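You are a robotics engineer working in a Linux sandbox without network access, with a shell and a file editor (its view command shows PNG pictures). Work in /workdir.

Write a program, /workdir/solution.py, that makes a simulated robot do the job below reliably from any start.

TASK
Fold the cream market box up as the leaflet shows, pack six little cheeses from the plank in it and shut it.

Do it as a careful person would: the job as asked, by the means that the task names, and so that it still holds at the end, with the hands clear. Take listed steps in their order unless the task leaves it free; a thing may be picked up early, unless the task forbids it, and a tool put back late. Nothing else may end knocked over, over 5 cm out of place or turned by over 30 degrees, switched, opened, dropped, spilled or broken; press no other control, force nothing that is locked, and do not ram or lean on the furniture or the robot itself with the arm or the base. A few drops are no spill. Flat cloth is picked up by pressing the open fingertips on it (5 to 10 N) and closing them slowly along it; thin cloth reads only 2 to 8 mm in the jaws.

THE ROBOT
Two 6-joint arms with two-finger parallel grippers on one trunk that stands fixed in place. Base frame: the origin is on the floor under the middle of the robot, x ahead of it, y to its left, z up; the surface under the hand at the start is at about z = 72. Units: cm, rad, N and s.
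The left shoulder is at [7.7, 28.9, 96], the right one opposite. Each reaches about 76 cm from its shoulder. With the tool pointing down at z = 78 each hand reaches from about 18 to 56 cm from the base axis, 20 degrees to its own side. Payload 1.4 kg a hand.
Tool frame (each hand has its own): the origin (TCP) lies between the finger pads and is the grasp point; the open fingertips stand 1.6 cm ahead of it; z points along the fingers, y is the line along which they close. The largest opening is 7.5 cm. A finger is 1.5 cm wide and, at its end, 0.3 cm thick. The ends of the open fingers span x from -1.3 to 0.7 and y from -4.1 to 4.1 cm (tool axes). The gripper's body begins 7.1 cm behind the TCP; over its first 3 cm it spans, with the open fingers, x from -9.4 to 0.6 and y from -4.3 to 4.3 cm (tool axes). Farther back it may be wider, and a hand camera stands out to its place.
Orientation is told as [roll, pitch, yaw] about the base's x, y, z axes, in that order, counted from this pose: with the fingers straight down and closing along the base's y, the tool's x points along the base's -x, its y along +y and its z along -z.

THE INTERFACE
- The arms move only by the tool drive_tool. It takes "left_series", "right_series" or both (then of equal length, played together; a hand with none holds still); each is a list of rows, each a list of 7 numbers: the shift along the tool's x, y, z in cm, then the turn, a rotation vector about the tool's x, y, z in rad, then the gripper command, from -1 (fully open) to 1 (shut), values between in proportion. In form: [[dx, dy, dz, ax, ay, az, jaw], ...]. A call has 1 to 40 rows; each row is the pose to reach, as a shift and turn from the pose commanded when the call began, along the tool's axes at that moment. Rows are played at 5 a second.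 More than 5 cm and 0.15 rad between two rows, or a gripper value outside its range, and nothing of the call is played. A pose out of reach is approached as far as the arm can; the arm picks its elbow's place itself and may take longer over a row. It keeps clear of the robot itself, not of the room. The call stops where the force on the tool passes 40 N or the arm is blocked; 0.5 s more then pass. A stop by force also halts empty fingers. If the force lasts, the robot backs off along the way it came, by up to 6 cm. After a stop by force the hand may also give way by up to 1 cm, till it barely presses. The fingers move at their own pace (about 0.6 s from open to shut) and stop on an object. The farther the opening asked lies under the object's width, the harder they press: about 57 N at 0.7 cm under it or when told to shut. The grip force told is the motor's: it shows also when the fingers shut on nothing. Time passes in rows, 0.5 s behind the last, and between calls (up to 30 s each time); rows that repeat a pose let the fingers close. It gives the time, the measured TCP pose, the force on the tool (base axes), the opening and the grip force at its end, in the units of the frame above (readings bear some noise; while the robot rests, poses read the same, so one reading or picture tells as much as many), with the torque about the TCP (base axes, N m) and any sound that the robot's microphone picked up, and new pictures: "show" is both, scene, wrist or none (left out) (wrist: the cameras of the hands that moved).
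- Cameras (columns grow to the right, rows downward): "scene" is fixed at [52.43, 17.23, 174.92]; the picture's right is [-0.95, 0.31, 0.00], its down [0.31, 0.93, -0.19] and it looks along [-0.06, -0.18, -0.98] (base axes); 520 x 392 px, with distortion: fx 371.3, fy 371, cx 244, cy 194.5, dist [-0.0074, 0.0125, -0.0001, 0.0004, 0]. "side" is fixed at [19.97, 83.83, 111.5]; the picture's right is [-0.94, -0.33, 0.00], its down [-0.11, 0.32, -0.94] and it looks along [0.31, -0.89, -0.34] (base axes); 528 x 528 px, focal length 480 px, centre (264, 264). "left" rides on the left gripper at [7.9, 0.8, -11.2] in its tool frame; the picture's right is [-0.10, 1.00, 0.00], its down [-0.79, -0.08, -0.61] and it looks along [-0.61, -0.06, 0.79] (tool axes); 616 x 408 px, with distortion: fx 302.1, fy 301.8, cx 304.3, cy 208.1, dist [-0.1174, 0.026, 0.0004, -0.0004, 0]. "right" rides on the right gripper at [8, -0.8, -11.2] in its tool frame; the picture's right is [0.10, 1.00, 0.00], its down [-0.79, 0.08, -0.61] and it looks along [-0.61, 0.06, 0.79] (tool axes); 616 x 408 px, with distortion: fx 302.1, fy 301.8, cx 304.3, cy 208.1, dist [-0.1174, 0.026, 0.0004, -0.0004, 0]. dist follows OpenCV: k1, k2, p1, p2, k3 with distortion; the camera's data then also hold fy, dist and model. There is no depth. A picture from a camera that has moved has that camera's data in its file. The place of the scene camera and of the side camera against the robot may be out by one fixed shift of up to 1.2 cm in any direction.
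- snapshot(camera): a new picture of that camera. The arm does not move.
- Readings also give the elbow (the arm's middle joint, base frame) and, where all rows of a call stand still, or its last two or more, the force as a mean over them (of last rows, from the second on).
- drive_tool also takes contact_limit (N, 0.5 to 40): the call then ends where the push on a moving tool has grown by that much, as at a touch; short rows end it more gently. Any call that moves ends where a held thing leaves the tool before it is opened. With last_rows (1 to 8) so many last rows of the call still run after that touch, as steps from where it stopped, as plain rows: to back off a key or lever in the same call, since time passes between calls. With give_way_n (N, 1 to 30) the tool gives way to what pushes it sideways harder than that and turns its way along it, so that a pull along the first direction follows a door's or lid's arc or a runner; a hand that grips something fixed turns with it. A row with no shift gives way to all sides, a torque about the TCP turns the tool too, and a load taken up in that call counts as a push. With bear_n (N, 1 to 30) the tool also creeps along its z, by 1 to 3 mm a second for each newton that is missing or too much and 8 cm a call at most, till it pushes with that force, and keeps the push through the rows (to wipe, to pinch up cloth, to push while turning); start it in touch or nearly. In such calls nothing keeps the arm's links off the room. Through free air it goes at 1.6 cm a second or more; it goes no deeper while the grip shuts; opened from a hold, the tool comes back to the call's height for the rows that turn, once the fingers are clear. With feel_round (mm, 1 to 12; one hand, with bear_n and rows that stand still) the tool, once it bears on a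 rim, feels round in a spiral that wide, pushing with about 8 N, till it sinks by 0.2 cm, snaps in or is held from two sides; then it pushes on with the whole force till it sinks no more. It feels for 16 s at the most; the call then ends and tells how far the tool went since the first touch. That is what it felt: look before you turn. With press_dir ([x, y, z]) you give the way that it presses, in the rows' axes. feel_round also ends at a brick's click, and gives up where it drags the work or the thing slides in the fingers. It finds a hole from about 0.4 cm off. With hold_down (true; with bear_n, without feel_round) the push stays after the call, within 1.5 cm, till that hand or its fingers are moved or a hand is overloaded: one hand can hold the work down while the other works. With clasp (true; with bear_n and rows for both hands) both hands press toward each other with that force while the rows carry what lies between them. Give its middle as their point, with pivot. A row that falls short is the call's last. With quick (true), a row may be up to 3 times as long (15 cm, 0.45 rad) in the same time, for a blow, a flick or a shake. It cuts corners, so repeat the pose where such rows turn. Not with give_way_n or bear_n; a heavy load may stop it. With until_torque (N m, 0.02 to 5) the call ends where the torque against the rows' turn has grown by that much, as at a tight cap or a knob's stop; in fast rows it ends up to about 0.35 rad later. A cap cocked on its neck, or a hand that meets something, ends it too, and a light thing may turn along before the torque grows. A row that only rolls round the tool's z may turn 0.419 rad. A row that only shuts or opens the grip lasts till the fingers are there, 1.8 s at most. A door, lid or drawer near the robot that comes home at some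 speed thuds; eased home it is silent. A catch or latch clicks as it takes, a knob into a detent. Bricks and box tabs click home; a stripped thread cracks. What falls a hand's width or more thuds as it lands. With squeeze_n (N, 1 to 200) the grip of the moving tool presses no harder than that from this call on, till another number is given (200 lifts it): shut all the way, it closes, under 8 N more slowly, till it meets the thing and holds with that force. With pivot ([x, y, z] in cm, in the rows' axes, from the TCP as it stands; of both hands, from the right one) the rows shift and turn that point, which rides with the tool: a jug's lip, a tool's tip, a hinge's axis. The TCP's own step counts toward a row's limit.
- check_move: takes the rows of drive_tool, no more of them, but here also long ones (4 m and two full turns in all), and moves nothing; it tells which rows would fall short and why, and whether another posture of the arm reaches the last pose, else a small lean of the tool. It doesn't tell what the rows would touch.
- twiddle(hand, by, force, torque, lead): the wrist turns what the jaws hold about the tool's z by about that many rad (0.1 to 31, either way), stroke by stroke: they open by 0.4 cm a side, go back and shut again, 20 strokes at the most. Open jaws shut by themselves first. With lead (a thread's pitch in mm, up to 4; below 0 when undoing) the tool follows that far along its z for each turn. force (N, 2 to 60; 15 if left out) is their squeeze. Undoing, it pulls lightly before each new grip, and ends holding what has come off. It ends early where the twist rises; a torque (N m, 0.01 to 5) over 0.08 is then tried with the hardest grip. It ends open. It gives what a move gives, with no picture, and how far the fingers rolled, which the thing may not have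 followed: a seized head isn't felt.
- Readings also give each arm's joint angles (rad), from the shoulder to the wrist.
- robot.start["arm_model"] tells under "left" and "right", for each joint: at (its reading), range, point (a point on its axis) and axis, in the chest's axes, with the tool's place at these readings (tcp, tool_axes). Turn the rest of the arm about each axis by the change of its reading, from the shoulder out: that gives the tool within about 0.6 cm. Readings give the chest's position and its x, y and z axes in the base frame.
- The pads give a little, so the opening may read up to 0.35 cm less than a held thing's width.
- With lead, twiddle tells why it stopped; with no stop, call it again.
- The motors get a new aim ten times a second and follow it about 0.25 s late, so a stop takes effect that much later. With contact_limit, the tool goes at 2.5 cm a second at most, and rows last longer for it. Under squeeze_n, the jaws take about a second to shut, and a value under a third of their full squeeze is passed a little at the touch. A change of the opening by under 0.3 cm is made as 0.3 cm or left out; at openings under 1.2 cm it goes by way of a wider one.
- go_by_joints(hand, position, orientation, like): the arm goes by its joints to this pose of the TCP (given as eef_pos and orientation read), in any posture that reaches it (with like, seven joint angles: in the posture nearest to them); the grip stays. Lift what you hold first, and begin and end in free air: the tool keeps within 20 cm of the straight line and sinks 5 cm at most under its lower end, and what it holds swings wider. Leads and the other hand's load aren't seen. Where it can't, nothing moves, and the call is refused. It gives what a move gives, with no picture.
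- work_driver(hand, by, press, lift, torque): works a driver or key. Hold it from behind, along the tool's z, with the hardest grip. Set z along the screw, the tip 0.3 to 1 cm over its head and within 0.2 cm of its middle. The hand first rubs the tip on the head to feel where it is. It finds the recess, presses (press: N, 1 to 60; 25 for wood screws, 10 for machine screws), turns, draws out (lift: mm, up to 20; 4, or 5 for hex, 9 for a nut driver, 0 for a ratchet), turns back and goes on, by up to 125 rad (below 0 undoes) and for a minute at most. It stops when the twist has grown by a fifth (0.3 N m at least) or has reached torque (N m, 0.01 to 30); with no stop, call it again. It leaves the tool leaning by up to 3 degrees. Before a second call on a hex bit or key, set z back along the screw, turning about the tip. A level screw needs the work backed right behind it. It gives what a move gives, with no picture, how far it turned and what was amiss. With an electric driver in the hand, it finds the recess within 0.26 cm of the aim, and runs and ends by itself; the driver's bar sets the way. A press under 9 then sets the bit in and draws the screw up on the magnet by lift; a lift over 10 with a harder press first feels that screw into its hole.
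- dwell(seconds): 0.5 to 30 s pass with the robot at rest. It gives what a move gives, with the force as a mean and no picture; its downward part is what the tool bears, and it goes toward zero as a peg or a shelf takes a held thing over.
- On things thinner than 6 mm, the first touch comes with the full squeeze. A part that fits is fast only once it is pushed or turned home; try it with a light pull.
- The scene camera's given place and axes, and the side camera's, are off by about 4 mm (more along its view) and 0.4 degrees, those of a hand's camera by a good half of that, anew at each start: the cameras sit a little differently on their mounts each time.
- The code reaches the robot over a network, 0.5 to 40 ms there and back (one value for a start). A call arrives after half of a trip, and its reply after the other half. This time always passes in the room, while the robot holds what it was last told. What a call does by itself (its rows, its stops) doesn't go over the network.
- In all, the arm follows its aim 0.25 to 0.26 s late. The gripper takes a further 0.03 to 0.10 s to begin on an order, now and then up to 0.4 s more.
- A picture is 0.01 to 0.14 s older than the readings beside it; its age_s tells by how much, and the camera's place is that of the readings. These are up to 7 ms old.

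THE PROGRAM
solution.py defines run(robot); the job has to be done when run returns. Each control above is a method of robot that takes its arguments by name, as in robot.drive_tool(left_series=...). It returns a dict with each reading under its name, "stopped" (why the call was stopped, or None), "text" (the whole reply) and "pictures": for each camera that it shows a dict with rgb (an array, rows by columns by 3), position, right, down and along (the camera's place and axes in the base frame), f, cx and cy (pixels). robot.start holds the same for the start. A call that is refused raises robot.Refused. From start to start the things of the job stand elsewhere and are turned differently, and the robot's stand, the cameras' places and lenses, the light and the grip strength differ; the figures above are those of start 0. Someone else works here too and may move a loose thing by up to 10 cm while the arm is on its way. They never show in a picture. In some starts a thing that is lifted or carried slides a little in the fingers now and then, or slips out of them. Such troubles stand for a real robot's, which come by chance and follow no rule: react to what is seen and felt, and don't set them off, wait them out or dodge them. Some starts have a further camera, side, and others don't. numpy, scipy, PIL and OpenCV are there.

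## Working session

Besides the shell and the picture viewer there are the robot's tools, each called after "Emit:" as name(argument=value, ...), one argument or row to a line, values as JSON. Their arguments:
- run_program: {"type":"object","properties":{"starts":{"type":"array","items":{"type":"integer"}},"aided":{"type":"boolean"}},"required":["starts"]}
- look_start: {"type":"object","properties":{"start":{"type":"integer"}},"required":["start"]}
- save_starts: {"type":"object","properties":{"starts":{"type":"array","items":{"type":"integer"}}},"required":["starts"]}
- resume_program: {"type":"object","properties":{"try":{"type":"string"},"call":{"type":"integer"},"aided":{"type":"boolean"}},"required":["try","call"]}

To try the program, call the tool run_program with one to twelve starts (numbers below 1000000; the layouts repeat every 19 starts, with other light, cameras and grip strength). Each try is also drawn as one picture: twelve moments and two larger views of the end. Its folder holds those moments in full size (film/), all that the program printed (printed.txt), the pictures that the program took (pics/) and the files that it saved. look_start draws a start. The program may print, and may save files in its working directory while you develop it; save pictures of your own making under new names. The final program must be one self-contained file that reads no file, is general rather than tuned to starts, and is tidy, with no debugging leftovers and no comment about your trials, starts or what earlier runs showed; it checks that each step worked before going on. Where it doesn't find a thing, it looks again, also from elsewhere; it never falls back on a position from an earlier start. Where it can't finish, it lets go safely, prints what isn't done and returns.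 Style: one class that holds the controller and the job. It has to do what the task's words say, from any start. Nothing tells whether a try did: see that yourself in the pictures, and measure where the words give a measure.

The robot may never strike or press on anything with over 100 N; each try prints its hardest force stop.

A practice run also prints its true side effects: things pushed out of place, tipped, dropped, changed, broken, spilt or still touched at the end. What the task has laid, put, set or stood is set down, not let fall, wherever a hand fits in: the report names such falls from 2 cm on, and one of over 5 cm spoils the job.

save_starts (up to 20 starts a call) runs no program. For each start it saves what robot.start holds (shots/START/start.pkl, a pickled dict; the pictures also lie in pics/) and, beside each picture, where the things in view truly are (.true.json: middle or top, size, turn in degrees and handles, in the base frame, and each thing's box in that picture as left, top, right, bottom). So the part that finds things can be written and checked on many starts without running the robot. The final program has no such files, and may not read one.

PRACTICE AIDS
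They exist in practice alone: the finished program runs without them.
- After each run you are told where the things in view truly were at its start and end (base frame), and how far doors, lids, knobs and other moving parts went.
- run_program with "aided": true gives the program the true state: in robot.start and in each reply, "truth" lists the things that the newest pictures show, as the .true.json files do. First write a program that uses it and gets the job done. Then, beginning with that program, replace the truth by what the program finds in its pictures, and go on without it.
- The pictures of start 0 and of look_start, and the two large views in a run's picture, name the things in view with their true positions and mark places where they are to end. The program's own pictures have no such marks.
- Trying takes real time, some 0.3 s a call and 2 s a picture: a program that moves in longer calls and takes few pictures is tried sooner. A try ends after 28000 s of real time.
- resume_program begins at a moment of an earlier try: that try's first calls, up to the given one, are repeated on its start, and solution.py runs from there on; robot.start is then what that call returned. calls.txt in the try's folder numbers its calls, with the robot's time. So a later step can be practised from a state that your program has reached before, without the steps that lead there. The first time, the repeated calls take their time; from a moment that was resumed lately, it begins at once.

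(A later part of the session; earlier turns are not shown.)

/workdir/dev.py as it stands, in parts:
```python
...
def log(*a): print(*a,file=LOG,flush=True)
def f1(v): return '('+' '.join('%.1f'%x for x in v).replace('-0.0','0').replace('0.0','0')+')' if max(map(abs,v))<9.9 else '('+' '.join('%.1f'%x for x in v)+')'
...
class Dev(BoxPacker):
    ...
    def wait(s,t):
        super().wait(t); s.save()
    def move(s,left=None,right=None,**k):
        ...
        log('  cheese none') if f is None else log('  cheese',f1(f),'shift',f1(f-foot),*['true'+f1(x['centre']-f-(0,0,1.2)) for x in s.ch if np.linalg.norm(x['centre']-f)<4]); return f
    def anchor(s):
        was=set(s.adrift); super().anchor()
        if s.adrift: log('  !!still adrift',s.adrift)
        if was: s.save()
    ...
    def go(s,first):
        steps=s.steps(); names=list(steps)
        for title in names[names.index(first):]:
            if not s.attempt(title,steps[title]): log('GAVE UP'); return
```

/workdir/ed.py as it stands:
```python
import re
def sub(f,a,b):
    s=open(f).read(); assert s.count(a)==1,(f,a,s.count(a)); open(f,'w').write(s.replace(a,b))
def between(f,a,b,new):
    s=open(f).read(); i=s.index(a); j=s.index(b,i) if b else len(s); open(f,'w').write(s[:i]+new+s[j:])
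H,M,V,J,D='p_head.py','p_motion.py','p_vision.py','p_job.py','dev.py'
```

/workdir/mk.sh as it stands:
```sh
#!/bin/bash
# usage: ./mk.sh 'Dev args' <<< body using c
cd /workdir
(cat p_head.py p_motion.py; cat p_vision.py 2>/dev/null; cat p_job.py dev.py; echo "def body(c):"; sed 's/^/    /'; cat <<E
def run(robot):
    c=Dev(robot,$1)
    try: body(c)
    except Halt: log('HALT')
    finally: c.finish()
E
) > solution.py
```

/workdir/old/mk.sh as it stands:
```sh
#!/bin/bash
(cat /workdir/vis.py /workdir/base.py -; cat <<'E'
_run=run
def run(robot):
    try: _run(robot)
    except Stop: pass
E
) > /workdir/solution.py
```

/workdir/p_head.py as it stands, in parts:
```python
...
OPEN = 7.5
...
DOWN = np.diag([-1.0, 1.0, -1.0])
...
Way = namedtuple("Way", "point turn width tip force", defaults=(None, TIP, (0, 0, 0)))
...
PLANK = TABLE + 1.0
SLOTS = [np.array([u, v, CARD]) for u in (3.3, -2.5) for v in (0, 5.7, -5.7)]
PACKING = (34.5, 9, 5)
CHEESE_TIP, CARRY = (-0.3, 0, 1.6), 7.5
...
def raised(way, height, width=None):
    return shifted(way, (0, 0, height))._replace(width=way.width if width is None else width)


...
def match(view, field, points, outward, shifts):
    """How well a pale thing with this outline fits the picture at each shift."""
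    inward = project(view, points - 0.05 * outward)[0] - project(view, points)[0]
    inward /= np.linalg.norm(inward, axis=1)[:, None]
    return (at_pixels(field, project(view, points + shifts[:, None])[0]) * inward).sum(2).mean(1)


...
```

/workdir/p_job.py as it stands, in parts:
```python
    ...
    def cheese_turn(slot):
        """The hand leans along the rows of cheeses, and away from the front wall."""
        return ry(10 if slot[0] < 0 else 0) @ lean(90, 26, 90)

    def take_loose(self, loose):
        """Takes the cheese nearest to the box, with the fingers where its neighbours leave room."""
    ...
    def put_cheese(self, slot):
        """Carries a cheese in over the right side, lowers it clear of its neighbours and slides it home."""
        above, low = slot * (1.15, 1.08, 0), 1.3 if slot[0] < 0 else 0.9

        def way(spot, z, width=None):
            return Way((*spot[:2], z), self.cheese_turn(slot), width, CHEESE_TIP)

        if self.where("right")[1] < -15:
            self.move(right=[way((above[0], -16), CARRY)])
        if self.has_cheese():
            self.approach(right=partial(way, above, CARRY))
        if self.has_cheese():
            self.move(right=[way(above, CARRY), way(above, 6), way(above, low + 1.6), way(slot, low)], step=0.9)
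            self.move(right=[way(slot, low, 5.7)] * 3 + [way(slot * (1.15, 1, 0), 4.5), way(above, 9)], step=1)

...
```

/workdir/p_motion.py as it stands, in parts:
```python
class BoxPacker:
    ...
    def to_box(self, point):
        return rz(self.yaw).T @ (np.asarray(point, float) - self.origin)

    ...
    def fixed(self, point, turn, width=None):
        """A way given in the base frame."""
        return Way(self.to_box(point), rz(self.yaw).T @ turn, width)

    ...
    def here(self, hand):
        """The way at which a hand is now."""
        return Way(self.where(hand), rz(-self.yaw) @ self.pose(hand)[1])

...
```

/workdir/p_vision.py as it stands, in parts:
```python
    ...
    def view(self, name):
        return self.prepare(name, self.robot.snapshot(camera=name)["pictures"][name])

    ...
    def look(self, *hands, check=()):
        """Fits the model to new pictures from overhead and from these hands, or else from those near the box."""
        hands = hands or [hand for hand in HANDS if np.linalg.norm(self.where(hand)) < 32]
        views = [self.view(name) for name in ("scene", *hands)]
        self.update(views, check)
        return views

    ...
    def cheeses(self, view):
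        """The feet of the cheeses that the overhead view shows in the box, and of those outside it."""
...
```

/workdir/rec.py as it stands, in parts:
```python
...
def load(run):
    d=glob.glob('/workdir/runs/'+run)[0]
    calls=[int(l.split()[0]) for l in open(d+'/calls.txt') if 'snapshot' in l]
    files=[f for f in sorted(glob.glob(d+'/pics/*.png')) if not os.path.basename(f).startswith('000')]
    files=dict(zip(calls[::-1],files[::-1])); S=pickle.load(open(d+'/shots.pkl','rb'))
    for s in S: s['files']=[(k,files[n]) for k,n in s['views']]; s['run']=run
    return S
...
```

View /workdir/runs/074_start14/film.png

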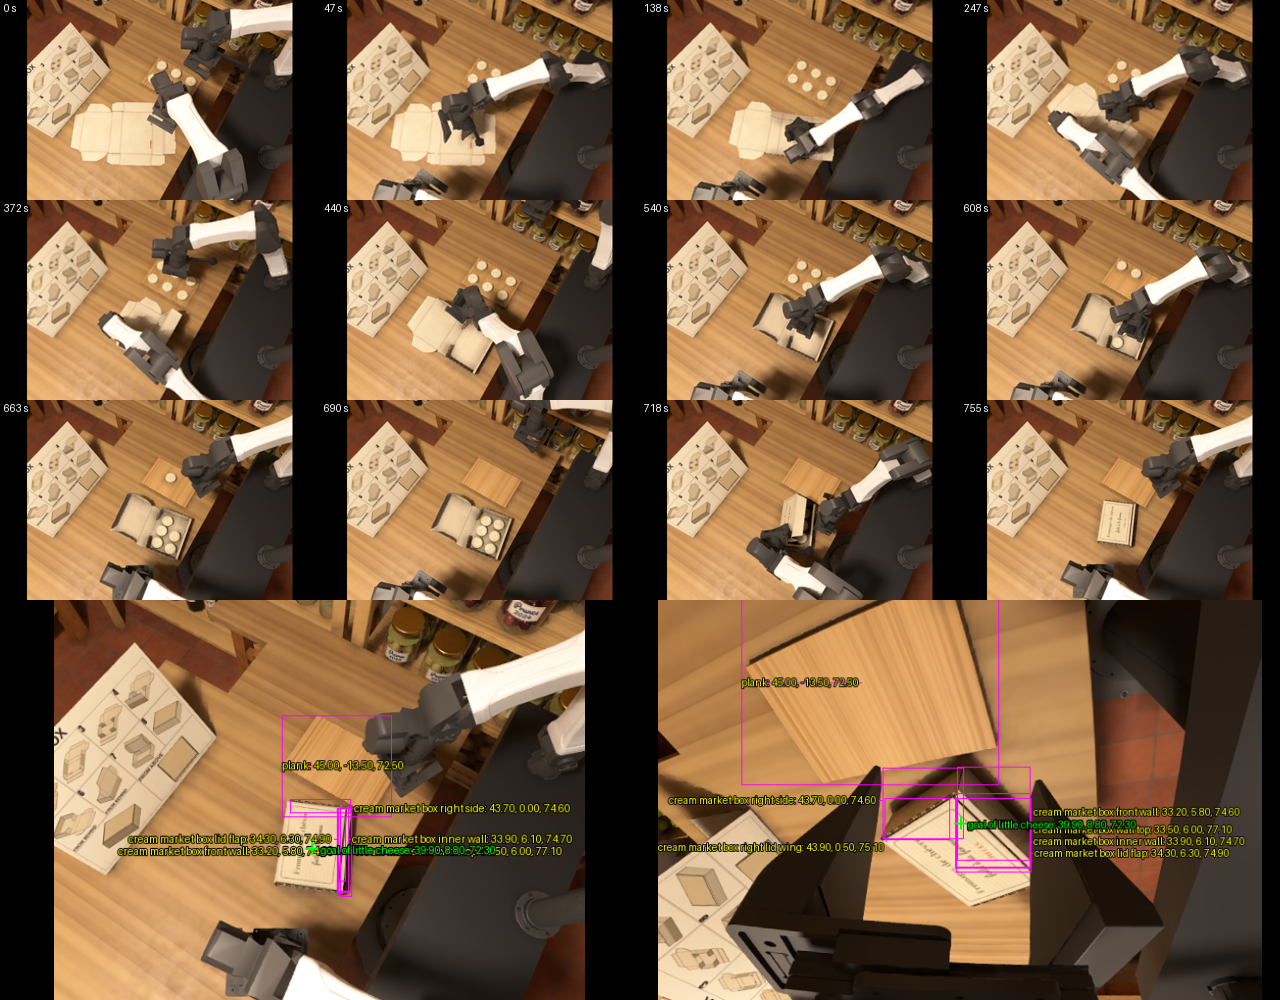

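```bash
cd /workdir && cat > tmp/a.py <<'E'
import pickle,glob,re,numpy as np
np.set_printoptions(precision=2,suppress=True,linewidth=200)
for d in sorted(glob.glob('runs/07[24]_*')):
    S=pickle.load(open(d+'/state.pkl','rb')); L=open(d+'/log.txt').read().split('\n'); row=[]
    for l in L:
        m=re.match(r'(\d+) take_cheese\+15',l)
        if not m: continue
        n=int(m[1]); a,b=S[n-1]['reply'],S[n]['reply']
        row.append('%.2f>%.2f/%.1f>%.1f'%(a['right_grip_width'],b['right_grip_width'],a['right_finger_force'],b['right_finger_force'])+('!' if '!!s' in l else ''))
    print(d[5:],*row)
E
python3 tmp/a.py; grep -n "==\|FAILED" runs/074_start2/log.txt | tr '\n' ' '; echo; grep "pitch\|raise_back" runs/074_start2/log.txt | cut -c1-200
```

```text
072_start1 5.02>5.02/6.9>6.6 4.96>4.96/8.5>8.5 4.96>4.96/7.7>7.0 4.96>4.96/9.0>9.0 5.02>5.02/3.2>3.3 4.96>4.96/8.8>8.5
072_start11 4.98>4.98/6.6>7.1 4.96>4.96/7.2>7.1 4.96>4.96/7.8>8.2 4.96>4.96/6.8>7.1 5.00>5.00/3.1>3.3 5.00>5.00/7.5>6.7
072_start13 4.98>4.98/6.1>6.3 4.95>4.95/9.1>8.8 4.98>4.98/6.6>6.5 4.98>4.98/6.4>6.4 4.95>4.95/7.9>8.4 4.92>4.92/6.3>6.6
072_start16 5.00>5.00/7.4>7.5 4.96>4.96/8.4>8.8 4.96>4.96/7.6>8.3 4.96>4.96/7.7>8.0 4.96>4.96/7.3>6.8 5.00>5.00/7.1>7.2
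072_start17 4.97>4.97/7.6>7.7 5.04>5.04/3.5>3.4 4.97>4.97/7.9>7.5 4.90>4.90/7.7>7.2 4.95>4.95/7.8>8.8 4.95>4.95/8.0>8.6
072_start18 4.97>4.97/8.8>8.4 4.97>4.97/6.6>6.3 4.97>4.97/6.6>6.7 4.95>4.95/8.4>8.1 4.97>4.97/6.4>6.9 4.97>4.97/7.2>6.7
072_start2
072_start3 4.97>4.97/5.8>6.1 4.97>4.97/6.6>6.6 4.95>4.95/6.1>6.9 4.95>4.95/7.3>6.7 4.92>4.92/8.5>8.5 4.95>4.95/7.5>7.5
072_start4 4.96>4.96/9.5>9.0 5.04>5.04/3.6>3.9 4.98>4.98/9.1>9.0 5.04>5.04/3.7>3.6 4.98>4.98/8.8>7.8 4.98>4.98/6.9>6.6
072_start5 4.96>4.96/9.1>9.2 5.02>5.02/2.9>3.0 4.94>4.94/8.4>7.9 4.96>4.96/9.0>9.4 5.02>5.02/3.8>3.3 4.94>4.94/8.2>7.7
072_start8 4.92>4.92/6.6>7.3 4.96>4.96/9.3>8.8 4.96>4.96/7.4>6.8 4.96>4.96/7.6>7.5 5.00>5.00/3.0>3.1 4.88>4.88/6.2>6.4
072_start9 4.92>4.95/6.3>6.7 4.95>4.95/8.6>9.0 4.95>4.95/6.8>6.9 4.95>4.95/7.8>7.9 4.90>4.90/6.5>7.1 4.85>4.85/8.6>8.1
074_start10 4.98>4.98/8.7>8.2 4.97>4.97/7.1>6.3 4.92>4.92/7.9>7.6 4.91>4.91/6.4>6.7 4.90>4.90/5.7>5.2 4.82>4.82/9.3>9.3
074_start12 4.92>4.98/20.9>6.7 4.92>4.92/7.3>7.8 4.90>4.90/5.8>5.7 4.96>4.96/7.4>7.5 4.88>4.88/8.1>7.6 4.94>4.94/8.7>8.9
074_start14 4.99>4.99/6.2>6.5 4.99>4.99/6.8>6.8 4.99>4.99/7.0>6.8 4.97>4.97/8.7>8.3 4.99>4.99/7.0>6.5 5.06>4.99/3.0>3.8 4.97>4.97/8.8>8.1
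074_start15 4.94>3.56/22.0>0.0! 4.97>4.97/6.6>6.7 4.97>4.97/7.8>7.7 4.97>4.97/7.5>7.6 4.97>4.97/8.0>8.2 4.94>4.97/5.7>7.0 4.97>4.97/7.4>7.3
074_start19 5.00>5.00/7.3>7.2 4.95>4.95/9.6>9.4 4.97>4.97/8.0>7.5 4.97>4.97/8.1>7.7 4.95>4.95/7.3>7.4 4.95>4.95/6.9>6.9
074_start2 4.97>4.97/8.5>7.9 4.97>4.97/7.0>6.5 4.97>4.97/6.7>6.6 4.97>4.97/6.2>6.5 4.94>4.94/6.7>6.9 4.94>4.94/6.9>6.4
074_start21 4.95>4.95/7.9>8.1 4.97>4.97/6.9>6.7 4.97>4.97/6.2>6.6 4.88>4.88/6.3>6.8 4.90>4.90/6.9>6.7 4.88>4.88/3.7>4.2
074_start40 4.98>4.98/7.8>8.0 4.94>4.94/8.9>8.5 4.86>4.88/6.3>6.0 4.94>4.94/8.1>7.7 4.90>4.90/6.9>6.5 4.86>2.06/8.1>0.1! 4.94>4.93/7.1>7.3
074_start6 4.97>4.97/7.2>7.4 4.98>4.98/8.1>8.3 4.94>4.94/9.0>9.3 4.93>4.91/7.4>7.2 4.96>4.96/7.1>7.5 4.96>4.96/7.1>7.0
074_start7 4.99>4.99/6.7>6.3 4.96>4.96/7.3>7.1 4.99>4.99/7.2>6.9 4.96>4.96/7.5>7.0 4.99>4.99/7.3>7.2 4.96>1.92/7.4>0.0! 4.96>4.96/7.9>7.8
1:== find the blank t=0 28:== lift the blank t=55 41:== raise the left side t=93 45:== raise the right side t=114 55:== fold the left back ear t=152 65:== fold the left front ear t=179 75:== fold the right front ear t=206 92:== fold the right back ear t=250 102:== raise the front wall t=278 114:== roll the front wall in t=311 133:== raise the back wall t=347 143:== fold the right wing t=374 165:== fold the left wing t=438 177:== fold the flap t=478 190:== pack the cheeses t=519 305:== shut the lid t=686 
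141 pitch+8 l(7.1 9.7 7.5) d(0.4 0.1 0.5) F(-1 1 4) w0.22 r(6.8 -9.8 7.2) d(0.1 -0.1 0.1) F(1 0 0) w0.22 B(9.9 -0.5)-1/62 RFE=87 LFE=87 FW=62 
143 pitch+10 l(0.6 9.6 1.9) d(0.6 -0.1 0.4) F(-3 0 3) w0.22 r(0 -9.6 2.1) d(0 0 0.5) F(-3 -2 2) w0.22 B(1.4 -0.5)-2 RFE=82 LFE=84 FW=30 
179 pitch+8 l(-10.6 9.5 5.7) d(0.6 -0.2 0.2) F(-2 0 2) w0.22 B(-11.9 -0.3)-1/75 LBE=88 BW=71 
181 pitch+10 l(2.0 9.8 2.2) d(0 0.2 0.2) F(-1 1 0) w0.22 B(1.3 -0.3)-1 LBE=84 BW=32 
184   look raise_back+7 0.96/484 moved(0 0.2 0) B(1.2 -0.4)-1  
```

```bash
cd /workdir && sed -n '/== pack/,/== shut/p' runs/074_start21/log.txt | cut -c1-170 | sed -n '1,22p;78,100p'; diff <(grep -o "^[0-9]* [a-z_]*+[0-9]*" runs/074_start2/log.txt | cut -d' ' -f2) <(grep -o "^[0-9]* [a-z_]*+[0-9]*" runs/074_start21/log.txt | cut -d' ' -f2) | tr '\n' ' '
```

```text
== pack the cheeses t=520
239 park+1 l(3.1 33.6 21.6) d(0 0 -0.4) F(1 0 -1) B(1.1 -0.3)-2  
240 pack+7 r(-7.7 -39.8 17.9) d(-0.3 -0.1 -0.1) F(3 0 1) B(1.1 -0.3)-2  
241   look pack+8 0.99/309 moved(0.1 0 -0.1) B(1.0 -0.2)-1 LS=89+7 
  packed loose 6 true
242 take_cheese+6 r(-0.9 -17.1 8.9) d(-0.2 -0.2 -0.1) F(0 -1 1) B(1.0 -0.2)-1  
  cheese (37.5 -9.0 73.0) shift (-0.6 -0.4 0) true(1.2 -0.1 0)
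244 take_cheese+6 r(-1.2 -17.3 6.7) d(0.1 -0.1 0.2) F(-1 0 0) B(1.0 -0.2)-1  
  cheese (37.5 -9.2 73.0) shift (0 -0.2 0) true(1.2 0.1 0)
246 take_cheese+12 r(-1.3 -17.4 1.6) d(0.1 0.1 0.3) F(1 0 0) B(1.0 -0.2)-1  
247 take_cheese+13 r(-1.3 -17.4 1.4) d(0 0 0.1) F(0 0 0) w4.95 B(1.0 -0.2)-1  
248 take_cheese+15 r(-1.8 -17.7 6.9) d(-0.5 -0.3 -0.6) F(0 0 -1) w4.95 B(1.0 -0.2)-1  
249 put_cheese+8 r(3.6 -16.1 7.3) d(-0.2 -0.1 -0.2) F(-3 -1 0) w4.95 B(1.0 -0.2)-1  
250 approach+3 r(3.7 -0.4 7.4) d(-0.1 -0.4 -0.1) F(-2 -2 0) w4.95 B(1.0 -0.2)-1  
252   look approach+4 0.91/432 moved(0 0 0) B(1.0 -0.2)-1  
253 put_cheese+12 r(3.3 -0.1 1.1) d(0 -0.1 0.2) F(0 -1 0) w4.95 B(1.0 -0.2)-1  
254 put_cheese+13 r(3.6 -0.1 8.4) d(-0.2 -0.1 -0.6) F(-1 0 0) B(1.0 -0.2)-1  
255 pack+7 r(-7.1 -39.7 17.7) d(0.2 -0.1 -0.3) F(1 0 0) B(1.0 -0.2)-1  
256   look pack+8 0.98/344 moved(0 0 0) B(1.0 -0.2)-1 LS=89+7 LLW=92-4 
  packed (3.3 0.2) loose 5 true (3.3 -0.2)
257 take_cheese+6 r(7.3 -17.7 9.0) d(-0.1 0 0) F(0 0 1) B(1.0 -0.2)-1  
  cheese (45.7 -9.1 73.0) shift (-0.6 -0.5 0) true(1.2 -0.1 0)
315 pack+7 r(-9.6 -39.0 17.9) d(0.3 -0.1 -0.1) F(0 0 -1) B(1.0 -0.3)-1  
316   look pack+8 0.94/344 moved(0 0 -0.1) B(1.0 -0.3)-1 LLW=92-5 LS=89+7 LBE=83-4 
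  packed (-2.8 6.3) (3.2 5.9) (2.6 -5.1) (3.2 0.2) (-3.0 0.6) loose 1 true (3.2 -0.1) (3.3 5.6) (2.5 -5.3) (-3.0 0.6) (-2.8 6.3)
317 take_cheese+6 r(12.5 -27.6 9.1) d(-0.2 -0.2 0.1) F(-3 0 1) B(1.0 -0.3)-1  
  cheese (53.6 -17.5 73.0) shift (-0.7 -0.5 0) true(1.3 -0.3 0)
319 take_cheese+6 r(11.7 -27.8 6.8) d(-0.1 0 0.3) F(-3 0 1) B(1.0 -0.3)-1  
  cheese (53.5 -17.8 73.0) shift (-0.1 -0.3 0) true(1.4 0 0)
321 take_cheese+12 r(11.7 -28.0 1.7) d(0 0.1 0.4) F(0 0 1) B(1.0 -0.3)-1  
322 take_cheese+13 r(11.7 -28.0 1.5) d(-0.1 0.1 0.2) F(0 0 0) w4.88 B(1.0 -0.3)-1  
323 take_cheese+15 r(11.3 -27.9 6.9) d(-0.4 0.2 -0.6) F(1 1 -1) w4.88 B(1.0 -0.3)-1  
324 put_cheese+8 r(-3.3 -16.2 7.1) d(-0.4 -0.2 -0.4) F(-2 -1 0) w4.88 B(1.0 -0.3)-1  
325 approach+3 r(-3.0 -6.3 7.5) d(-0.1 -0.1 0) F(-2 0 -1) w4.88 B(1.0 -0.3)-1  
327   look approach+4 0.93/553 moved(0 0 0.1) B(1.0 -0.3)-1  
328 put_cheese+12 r(-2.9 -6.0 1.5) d(-0.4 -0.3 0.2) F(-1 -1 2) w4.90 B(1.0 -0.3)-1  
329 put_cheese+13 r(-3.2 -6.2 8.5) d(-0.3 -0.1 -0.5) F(0 0 -1) B(1.0 -0.3)-1  
330 pack+7 r(-9.9 -38.8 18.1) d(0 0 0.1) F(-3 1 -1) B(1.0 -0.3)-1  
331   look pack+8 0.95/344 moved(0 0 -0.1) B(0.9 -0.4)-1 LLW=92-4 LS=89+7 
  packed (-2.8 6.3) (3.2 5.9) (-2.5 -5.4) (3.3 -4.9) (-3.0 0.6) (3.3 0.2) loose 0 true (3.3 0) (3.3 5.6) (3.1 -5.1) (-3.0 0.6) (-2.8 6.3) (-2.8 -5.4)
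== shut the lid t=662
140,148d139 < approach+3 < take+7 < pinch+1 < hold+5 < park+1 < carry+5 < release+5 < park+1 < pack+7 158,161d148 < pack+7 < take_cheese+6 < take_cheese+6 < take_cheese+9 
```

```bash
cd /workdir && ./mk.sh 'resume=("074_start21",246)' <<'E'
w=c.here('right')
for f in (12,25,200):
    c.move(right=[w._replace(width=0)]*10,squeeze_n=f); log(f,c.reply['right_finger_force'],c.reply['right_grip_width'])
    c.wait(3); log(f,c.reply['right_finger_force'],c.reply['right_grip_width'])
    c.move(right=[w._replace(width=6)]*4)
    c.move(right=[w._replace(width=0)]*10,squeeze_n=3); log('after',c.reply['right_finger_force'],c.reply['right_grip_width'])
c.move(right=[w._replace(width=7)]*4+[raised(w,8,7)])
E
```

```text
(no output)
```

Emit:
resume_program(
  try="074_start21",
  call=246,
  aided=true,
)

```text
start 21: the program ran to its end; ended at 565 s after 13 calls; force stops 0; side effects: none; picture: runs/075_start21/film.png
truly, at the start (base frame, cm): cream market box middle [41.8, 14.7, 72.1], turned -87.0 degrees; little cheese middle [38.7, -9.1, 74.2], turned -60.0 degrees; cream market box inside top [42.0, 14.7, 72.3], turned -87.0 degrees; little cheese middle [46.7, -17.6, 74.2], turned 118.0 degrees; little cheese middle [38.5, -17.5, 74.2], turned -6.0 degrees; little cheese middle [46.9, -9.2, 74.2], turned -163.0 degrees; little cheese middle [55.1, -9.4, 74.2], turned -57.0 degrees; little cheese middle [54.9, -17.8, 74.2], turned 65.0 degrees; cream market box front wall middle [32.2, 14.2, 72.1], turned to -0.0 degrees (shut 90.0, open 0.0); cream market box wall top middle [29.4, 14.0, 72.1], turned to 0.0 degrees (shut 90.0, open 0.0); cream market box inner wall middle [26.7, 13.9, 72.1], turned to 0.0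 degrees (shut 90.0, open 0.0); cream market box right front ear middle [32.8, 2.1, 72.1], turned to -0.0 degrees (shut 90.0, open 0.0); cream market box right side middle [42.5, 2.6, 72.1], turned to 0.0 degrees (shut 90.0, open 0.0); cream market box left front ear middle [31.4, 26.3, 72.1], turned to -0.0 degrees (shut 90.0, open 0.0); cream market box left side middle [41.2, 26.8, 72.1], turned to -0.0 degrees (shut 90.0, open 0.0); cream market box back wall middle [51.5, 15.2, 72.1], turned to -0.0 degrees (shut 90.0, open 0.0)
truly, at the end (base frame, cm): cream market box middle [37.9, 8.1, 72.1], turned -85.0 degrees; little cheese middle [38.7, -9.0, 74.2], turned -61.0 degrees; cream market box inside top [38.0, 8.1, 72.3], turned -85.0 degrees; little cheese middle [46.7, -17.6, 74.2], turned 118.0 degrees; little cheese middle [38.5, -17.5, 74.2], turned -6.0 degrees; little cheese middle [46.9, -9.2, 74.2], turned -163.0 degrees; little cheese middle [55.1, -9.4, 74.2], turned -57.0 degrees; little cheese middle [54.9, -17.8, 74.2], turned 65.0 degrees; cream market box right side middle [38.7, -1.6, 74.6], turned to 89.0 degrees (shut 90.0, open 0.0); plank middle [46.8, -13.4, 72.5], turned -91.0 degrees; cream market box right front ear middle [31.7, 0.7, 74.7], turned to 89.6 degrees (shut 90.0, open 0.0); cream market box right back ear middle [45.6, 1.8, 74.6], turned to 82.9 degrees (shut 90.0, open 0.0); cream market box wall top middle [31.0, 7.5, 77.1], turned to 86.5 degrees (shut 90.0, open 0.0); cream market box inner wall middle [31.4, 7.5, 74.7], turned to 92.6 degrees (shut 90.0, open 0.0); cream market box right lid wing middle [55.3, 0.4, 79.5], turned to 91.5 degrees (shut 90.0, open 0.0); cream market box front wall middle [30.7, 7.4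, 74.6], turned to 89.4 degrees (shut 90.0, open 0.0)
truly, parts that move: cream market box front wall turns from 90 (shut) to 0 (open) degrees: -0 at the start, -0.1 to 90.6 on the way, 89.4 at the end; cream market box wall top turns from 90 (shut) to 0 (open) degrees: 0 at the start, 0 to 97.3 on the way, 86.5 at the end; cream market box inner wall turns from 90 (shut) to 0 (open) degrees: 0 at the start, 0 to 109.5 on the way, 92.6 at the end; cream market box right front ear turns from 90 (shut) to 0 (open) degrees: -0 at the start, -8 to 138 on the way, 89.6 at the end; cream market box right side turns from 90 (shut) to 0 (open) degrees: 0 at the start, 0 to 140 on the way, 89 at the end; cream market box left front ear turns from 90 (shut) to 0 (open) degrees: -0 at the start, -10.2 to 139 on the way, 89.6 at the end; cream market box left side turns from 90 (shut) to 0 (open) degrees: -0 at the start, -0 to 141 on the way, 89 at the end; cream market box back wall turns from 90 (shut) to 0 (open) degrees: -0 at the start, -0.7 to 70.3 on the way, 29.2 at the end
```

```bash
cd /workdir && cat runs/075_start21/log.txt | cut -c1-150; cat runs/075_start21/calls.txt | tail -14 | cut -c1-150
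```

```text
247 body+3 r(-1.5 -17.6 1.4) d(-0.1 0 0) F(-1 -1 1) w4.90 B(1.0 -0.2)-1  
12 13.7 4.9
12 12.9 4.9
249 body+5 r(-1.5 -17.6 1.4) d(-0.1 0 0) F(0 -1 1) B(1.0 -0.2)-1  
250 body+6 r(-1.5 -17.6 1.4) d(-0.1 0 0) F(0 0 -1) w4.95 B(1.0 -0.2)-1  
after 7.0 4.95
251 body+3 r(-1.5 -17.6 1.4) d(-0.1 0 0) F(0 0 1) w4.85 B(1.0 -0.2)-1  
25 21.7 4.85
25 22.2 4.85
253 body+5 r(-1.5 -17.6 1.4) d(-0.1 0 0) F(0 0 0) B(1.0 -0.2)-1  
254 body+6 r(-1.5 -17.6 1.4) d(-0.1 0 0) F(0 -1 -1) w4.95 B(1.0 -0.2)-1  
after 6.1 4.95
255 body+3 r(-1.5 -17.6 1.4) d(-0.1 0 0) F(-1 0 0) w4.83 B(1.0 -0.2)-1  
200 45.8 4.83
200 46.3 4.83
257 body+5 r(-1.5 -17.6 1.4) d(-0.1 0 0) F(-1 -1 1) B(1.0 -0.2)-1  
258 body+6 r(-1.5 -17.6 1.4) d(-0.1 0 0) F(0 0 -1) w4.97 B(1.0 -0.2)-1  
after 5.8 4.97
259 body+7 r(-1.6 -17.7 9.0) d(-0.2 -0.1 -0.4) F(1 1 -2) B(1.0 -0.2)-1  
END real 57 robot 565 11:50:03
246 530.5 s drive_tool
247 533.1 s drive_tool
248 536.6 s dwell
249 538.2 s drive_tool
250 541.5 s drive_tool
251 544.0 s drive_tool
252 547.5 s dwell
253 549.1 s drive_tool
254 552.4 s drive_tool
255 554.9 s drive_tool
256 558.4 s dwell
257 560.0 s drive_tool
258 563.1 s drive_tool
259 565.2 s drive_tool
```

```bash
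cd /workdir && python3 - <<'E'
exec(open('ed.py').read())
sub(H,'for v in (0, 5.7, -5.7)]','for v in (5.7, 0, -5.7)]')
sub(J,'above, low = slot * (1.15, 1.08, 0), 1.3','above, low = slot * (1.15, 1, 0) - (0, 0.45, 0), 1.3')
sub(D,'''    def anchor(s):''','''    def put_cheese(s,slot):
        drops=getattr(s,'drops',[]); v=drops.pop(0) if drops else None
        if v is None: return super().put_cheese(slot)
        u=slot[0]*1.15; w=lambda v,width=None: Way((u,v,CARRY),s.cheese_turn(slot),width,CHEESE_TIP)
        s.move(right=[w(-19)]); s.move(right=[w(v-3),w(v,5.6),w(v+3,5.6),w(v+3,5.6)]); s.wait(1)
        s.view('scene'); g=s.to_box(s.tbox['centre'])*(1,1,0)
        log('DROP',v,*[f1(s.to_box(x['centre'])-g)+'T%d'%x['tilt'] for x in s.ch if abs(s.to_box(x['centre'])[1])<16 or x['tilt']>3])
    def anchor(s):''')
E
./mk.sh 'resume=("074_start21",239),until="pack the cheeses",tries=1' <<'E'
c.drops=[-12,None,-11,None,-10,None,-9,None,-8,None,-7,None]
c.go("pack the cheeses")
E
```

```text
(no output)
```

Emit:
resume_program(
  try="074_start21",
  call=239,
  aided=true,
)

```text
start 21: the program ran to its end; ended at 697 s after 122 calls; force stops 0; side effects: crottin was dropped, not set down; little cheese was let fall 6 cm into its place; little cheese was let fall 3 cm into its place; picture: runs/076_start21/film.png
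truly, at the start (base frame, cm): cream market box middle [41.8, 14.7, 72.1], turned -87.0 degrees; little cheese middle [38.7, -9.1, 74.2], turned -60.0 degrees; cream market box inside top [42.0, 14.7, 72.3], turned -87.0 degrees; little cheese middle [46.7, -17.6, 74.2], turned 118.0 degrees; little cheese middle [38.5, -17.5, 74.2], turned -6.0 degrees; little cheese middle [46.9, -9.2, 74.2], turned -163.0 degrees; little cheese middle [55.1, -9.4, 74.2], turned -57.0 degrees; little cheese middle [54.9, -17.8, 74.2], turned 65.0 degrees; cream market box front wall middle [32.2, 14.2, 72.1], turned to -0.0 degrees (shut 90.0, open 0.0); cream market box wall top middle [29.4, 14.0, 72.1], turned to 0.0 degrees (shut 90.0, open 0.0); cream market box inner wall middle [26.7, 13.9, 72.1], turned to 0.0 degrees (shut 90.0, open 0.0); cream market box right front ear middle [32.8, 2.1, 72.1], turned to -0.0 degrees (shut 90.0, open 0.0); cream market box right side middle [42.5, 2.6, 72.1], turned to 0.0 degrees (shut 90.0, open 0.0); cream market box left front ear middle [31.4, 26.3, 72.1], turned to -0.0 degrees (shut 90.0, open 0.0); cream market box left side middle [41.2, 26.8, 72.1], turned to -0.0 degrees (shut 90.0, open 0.0); cream market box back wall middle [51.5, 15.2, 72.1], turned to -0.0 degrees (shut 90.0, open 0.0)
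truly, at the end (base frame, cm): cream market box middle [38.0, 8.4, 72.1], turned -85.0 degrees; little cheese middle [41.0, 13.7, 73.5], turned -36.0 degrees; cream market box inside top [38.2, 8.4, 72.3], turned -85.0 degrees; little cheese middle [42.8, -3.8, 73.9], turned -131.0 degrees; little cheese middle [41.3, 8.7, 73.5], turned -21.0 degrees; little cheese middle [43.0, -3.7, 76.4], turned 34.0 degrees; little cheese middle [46.7, -17.6, 74.2], turned 118.0 degrees; little cheese middle [54.9, -17.8, 74.2], turned 65.0 degrees; cream market box right side middle [38.8, -1.3, 74.6], turned to 89.0 degrees (shut 90.0, open 0.0); cream market box right front ear middle [31.7, 1.1, 74.7], turned to 89.6 degrees (shut 90.0, open 0.0); plank middle [46.8, -13.4, 72.5], turned -91.0 degrees; cream market box left side middle [37.2, 18.1, 74.6], turned to 89.0 degrees (shut 90.0, open 0.0); cream market box wall top middle [31.2, 7.9, 77.1], turned to 86.5 degrees (shut 90.0, open 0.0); cream market box right back ear middle [45.7, 2.0, 74.6], turned to 82.9 degrees (shut 90.0, open 0.0); cream market box inner wall middle [31.5, 7.9, 74.7], turned to 92.6 degrees (shut 90.0, open 0.0); cream market box front wall middle [30.8, 7.8, 74.6], turned to 89.4 degrees (shut 90.0, open 0.0)
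truly, parts that move: cream market box front wall turns from 90 (shut) to 0 (open) degrees: -0 at the start, -0.1 to 90.6 on the way, 89.4 at the end; cream market box wall top turns from 90 (shut) to 0 (open) degrees: 0 at the start, 0 to 97.3 on the way, 86.5 at the end; cream market box inner wall turns from 90 (shut) to 0 (open) degrees: 0 at the start, 0 to 109.5 on the way, 92.6 at the end; cream market box right front ear turns from 90 (shut) to 0 (open) degrees: -0 at the start, -8 to 138 on the way, 89.6 at the end; cream market box right side turns from 90 (shut) to 0 (open) degrees: 0 at the start, 0 to 140 on the way, 89 at the end; cream market box left front ear turns from 90 (shut) to 0 (open) degrees: -0 at the start, -10.2 to 139 on the way, 89.6 at the end; cream market box left side turns from 90 (shut) to 0 (open) degrees: -0 at the start, -0 to 141 on the way, 89 at the end; cream market box back wall turns from 90 (shut) to 0 (open) degrees: -0 at the start, -0.7 to 70.3 on the way, 29.2 at the end
Failed to pack the cheeses: not all cheeses are in the box.
```

```bash
cd /workdir && grep -E "DROP|packed|cheese |FAILED|!!" runs/076_start21/log.txt | cut -c1-200
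```

```text
  packed loose 6 true
  cheese (37.5 -9.1 73.0) shift (-0.6 -0.5 0) true(1.2 0 0)
  cheese (37.4 -9.1 73.0) shift (-0.1 0 0) true(1.3 0 0)
DROP -12 (3.6 -14.5 2.2)T0
  packed loose 6 true
  cheese (42.2 -5.8 73.0) shift (-0.1 -0.2 0) true(0.9 -0.1 0)
  cheese (42.2 -5.8 73.0) shift (0 0 0) true(0.9 -0.1 0)
  packed (3.5 5.3) loose 5 true (3.5 5.0)
  cheese (45.9 -9.4 73.0) shift (-0.6 -0.5 0) true(1.2 -0.2 0)
  cheese (45.9 -9.6 73.0) shift (0 -0.2 0) true(1.2 0 0)
DROP -11 (3.5 5.0 1.5)T0 (3.5 -12.5 1.9)T20
  packed (3.5 5.3) loose 4 true (3.5 5.0) (3.5 -12.5)T20
  cheese (53.9 -9.0 73.0) shift (-0.4 -0.4 0) true(1.2 -0.4 0)
  cheese (54.0 -9.1 73.0) shift (0 -0.1 0) true(1.1 -0.3 0)
  packed (3.5 5.3) (3.2 0.2) loose 3 true (3.5 5.1) (3.5 -12.5)T20 (3.3 0)
  cheese (37.2 -17.6 73.0) shift (-0.9 -0.6 0) true(1.3 0.1 0)
  cheese (37.2 -17.8 73.0) shift (0 -0.2 0) true(1.3 0.3 0)
DROP -10 (3.5 5.0 1.5)T0 (3.5 -12.6 1.9)T20 (3.3 0 1.5)T0 (3.7 -12.5 4.4)T20
  packed (3.5 5.3) (3.3 0.2) loose 3 true (3.5 5.0) (3.5 -12.6)T20 (3.3 0) (3.7 -12.5)T20
  cheese none
  packed (3.5 5.3) (3.3 0.2) loose 3 true (3.5 5.0) (3.5 -12.6)T20 (3.3 0) (3.7 -12.5)T20
  cheese none
  packed (3.5 5.3) (3.3 0.2) loose 3 true (3.5 5.0) (3.5 -12.6)T20 (3.3 0) (3.7 -12.5)T20
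  cheese none
  packed (3.5 5.3) (3.3 0.2) loose 3 true (3.5 5.0) (3.5 -12.6)T20 (3.3 0) (3.7 -12.5)T20
  cheese none
  packed (3.5 5.3) (3.3 0.2) loose 3 true (3.5 5.0) (3.5 -12.6)T20 (3.3 0) (3.7 -12.5)T20
  cheese none
  packed (3.5 5.3) (3.3 0.2) loose 3 true (3.5 5.0) (3.5 -12.6)T20 (3.3 0) (3.7 -12.6)T20
  cheese none
  packed (3.5 5.3) (3.3 0.2) loose 3 true (3.5 5.0) (3.5 -12.6)T20 (3.3 0) (3.7 -12.6)T20
  cheese none
  packed (3.5 5.3) (3.3 0.2) loose 3 true (3.5 5.0) (3.5 -12.6)T20 (3.3 0) (3.7 -12.6)T20
  cheese none
  packed (3.5 5.3) (3.3 0.2) loose 3 true (3.5 5.0) (3.5 -12.6)T20 (3.3 0) (3.7 -12.6)T20
  cheese none
FAILED pack the cheeses not all cheeses are in the box
```

View /workdir/runs/076_start21/film.png

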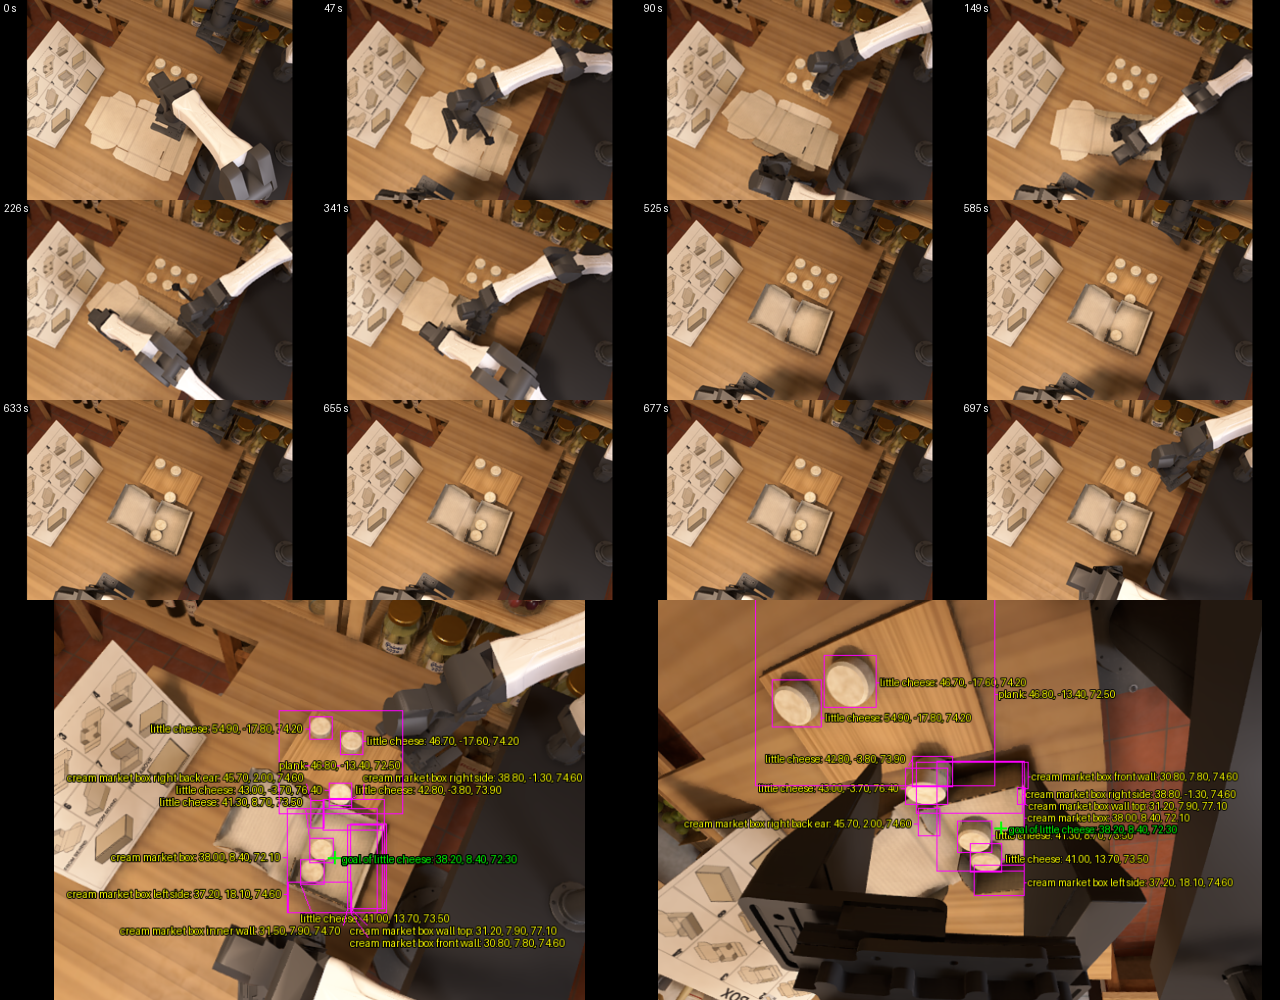

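```bash
cd /workdir && python3 - <<'E'
exec(open('ed.py').read())
sub(D,"        u=slot[0]*1.15; w=","        u=slot[0]*1.15\n        if isinstance(v,tuple): u,v=v\n        w=")
E
./mk.sh 'resume=("074_start21",239),until="pack the cheeses",tries=1' <<'E'
c.drops=[(3.8,-9),(-2.9,-8)]
for k in range(2):
    c.move(right=[c.fixed((34, -32, 90), DOWN, OPEN)])
    packed,loose=c.cheeses(c.look()[0])
    if c.take_loose(loose): c.put_cheese(SLOTS[0])
c.drops=[]
c.go("pack the cheeses")
E
```

```text
(no output)
```

Emit:
resume_program(
  try="074_start21",
  call=239,
  aided=true,
)

```text
start 21: the program ran to its end; ended at 680 s after 109 calls; force stops 0; side effects: crottin was dropped, not set down; little cheese was let fall 5 cm into its place; picture: runs/077_start21/film.png
truly, at the start (base frame, cm): cream market box middle [41.8, 14.7, 72.1], turned -87.0 degrees; little cheese middle [38.7, -9.1, 74.2], turned -60.0 degrees; cream market box inside top [42.0, 14.7, 72.3], turned -87.0 degrees; little cheese middle [46.7, -17.6, 74.2], turned 118.0 degrees; little cheese middle [38.5, -17.5, 74.2], turned -6.0 degrees; little cheese middle [46.9, -9.2, 74.2], turned -163.0 degrees; little cheese middle [55.1, -9.4, 74.2], turned -57.0 degrees; little cheese middle [54.9, -17.8, 74.2], turned 65.0 degrees; cream market box front wall middle [32.2, 14.2, 72.1], turned to -0.0 degrees (shut 90.0, open 0.0); cream market box wall top middle [29.4, 14.0, 72.1], turned to 0.0 degrees (shut 90.0, open 0.0); cream market box inner wall middle [26.7, 13.9, 72.1], turned to 0.0 degrees (shut 90.0, open 0.0); cream market box right front ear middle [32.8, 2.1, 72.1], turned to -0.0 degrees (shut 90.0, open 0.0); cream market box right side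 middle [42.5, 2.6, 72.1], turned to 0.0 degrees (shut 90.0, open 0.0); cream market box left front ear middle [31.4, 26.3, 72.1], turned to -0.0 degrees (shut 90.0, open 0.0); cream market box left side middle [41.2, 26.8, 72.1], turned to -0.0 degrees (shut 90.0, open 0.0); cream market box back wall middle [51.5, 15.2, 72.1], turned to -0.0 degrees (shut 90.0, open 0.0)
truly, at the end (base frame, cm): cream market box middle [38.4, 8.8, 72.1], turned -83.0 degrees; little cheese middle [42.9, -2.8, 74.6], turned -36.0 degrees; cream market box inside top [38.6, 8.8, 72.3], turned -83.0 degrees; little cheese middle [40.9, 14.7, 73.5], turned -127.0 degrees; little cheese middle [41.7, 9.0, 73.5], turned -19.0 degrees; little cheese middle [41.7, 3.9, 73.5], turned 33.0 degrees; little cheese middle [34.7, 14.5, 73.5], turned 166.0 degrees; little cheese middle [35.6, 8.7, 73.5], turned 114.0 degrees; cream market box right side middle [39.6, -0.8, 74.6], turned to 89.0 degrees (shut 90.0, open 0.0); plank middle [46.8, -13.4, 72.5], turned -91.0 degrees; cream market box left side middle [37.2, 18.4, 74.6], turned to 89.0 degrees (shut 90.0, open 0.0); cream market box wall top middle [31.6, 7.9, 77.1], turned to 86.5 degrees (shut 90.0, open 0.0); cream market box left lid wing middle [53.8, 20.0, 79.5], turned to 91.8 degrees (shut 90.0, open 0.0); cream market box left back ear middle [44.6, 16.6, 74.6], turned to 83.0 degrees (shut 90.0, open 0.0); cream market box front wall middle [31.3, 7.9, 74.6], turned to 89.4 degrees (shut 90.0, open 0.0); cream market box inner wall middle [32.0, 8.0, 74.7], turned to 92.6 degrees (shut 90.0, open 0.0)
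truly, parts that move: cream market box front wall turns from 90 (shut) to 0 (open) degrees: -0 at the start, -0 to 89.4 on the way, 89.4 at the end; cream market box wall top turns from 90 (shut) to 0 (open) degrees: 0 at the start, 0 to 86.5 on the way, 86.5 at the end; cream market box inner wall turns from 90 (shut) to 0 (open) degrees: 0 at the start, 0 to 92.6 on the way, 92.6 at the end; cream market box right front ear turns from 90 (shut) to 0 (open) degrees: -0 at the start, -0 to 89.6 on the way, 89.6 at the end; cream market box right side turns from 90 (shut) to 0 (open) degrees: 0 at the start, 0 to 89 on the way, 89 at the end; cream market box left front ear turns from 90 (shut) to 0 (open) degrees: -0 at the start, -0 to -0 on the way, -0 at the end; cream market box left side turns from 90 (shut) to 0 (open) degrees: -0 at the start, -0 to 89 on the way, 89 at the end; cream market box back wall turns from 90 (shut) to 0 (open) degrees: -0 at the start, -0 to 29.2 on the way, 29.1 at the end
Failed to pack the cheeses: no further cheese is seen.
```

```bash
cd /workdir && grep -E "DROP|packed|cheese |FAILED|!!" runs/077_start21/log.txt | cut -c1-200
```

```text
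  packed loose 6 true
  cheese (37.5 -9.1 73.0) shift (-0.6 -0.5 0) true(1.2 0 0)
  cheese (37.5 -9.1 73.0) shift (0 0 0) true(1.2 0 0)
248 take_cheese+15 r(-1.6 -17.4 7.2) d(-0.2 -0.1 -0.3) F(2 1 -1) w3.70 B(1.0 -0.2)-1  !!stopped in row 5 (right hand): the held thing left the tool; the commanded pose is now the measured one
  packed loose 6 true
  cheese (36.5 -9.4 73.0) shift (-0.4 -0.2 0) true(1.1 0 0)
  cheese (36.5 -9.6 73.0) shift (0 -0.1 0) true(1.1 0.2 0)
DROP -9 (3.4 -12.1 2.6)T57
  packed loose 5 true (3.5 -12.1)T57
  cheese (45.7 -9.0 73.0) shift (-0.6 -0.4 0) true(1.2 -0.2 0)
  cheese (45.8 -9.2 73.0) shift (0.1 -0.1 0) true(1.1 0 0)
  packed (3.2 5.7) loose 4 true (3.5 -12.1)T57 (3.4 5.5)
  cheese (53.9 -9.0 73.0) shift (-0.4 -0.4 0) true(1.2 -0.4 0)
  cheese (54.0 -9.1 73.0) shift (0 -0.1 0) true(1.1 -0.3 0)
  packed (3.2 5.6) (3.3 0) loose 3 true (3.5 -12.1)T57 (3.4 5.5) (3.4 -0.2)
  cheese (37.2 -17.6 73.0) shift (-0.9 -0.6 0) true(1.3 0.1 0)
  cheese (37.2 -17.8 73.0) shift (0 -0.2 0) true(1.3 0.3 0)
  packed (3.2 5.6) (3.3 -0.1) (2.7 -5.2) loose 2 true (2.8 -12.1)T58 (3.2 5.5) (3.3 -0.3) (2.6 -5.3)
  cheese (45.5 -17.6 73.0) shift (-0.8 -0.6 0) true(1.2 0 0)
  cheese (45.5 -17.8 73.0) shift (0 -0.2 0) true(1.2 0.2 0)
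  packed (3.2 5.6) (-3.0 6.2) (3.3 -0.1) (2.7 -5.1) loose 1 true (2.7 -12.1)T58 (3.3 5.5) (3.3 -0.3) (2.5 -5.3) (-2.8 6.2)
  cheese (53.8 -17.8 73.0) shift (-0.6 -0.8 0) true(1.1 0 0)
  cheese (53.6 -17.9 73.0) shift (-0.1 -0.1 0) true(1.3 0.1 0)
  packed (-3.0 6.2) (3.2 5.7) (3.3 -0.1) (-2.7 0.5) (2.7 -5.1) loose 0 true (2.7 -12.1)T58 (3.3 5.5) (3.3 -0.3) (2.5 -5.3) (-2.8 6.2) (-2.8 0.3)
FAILED pack the cheeses no further cheese is seen
```

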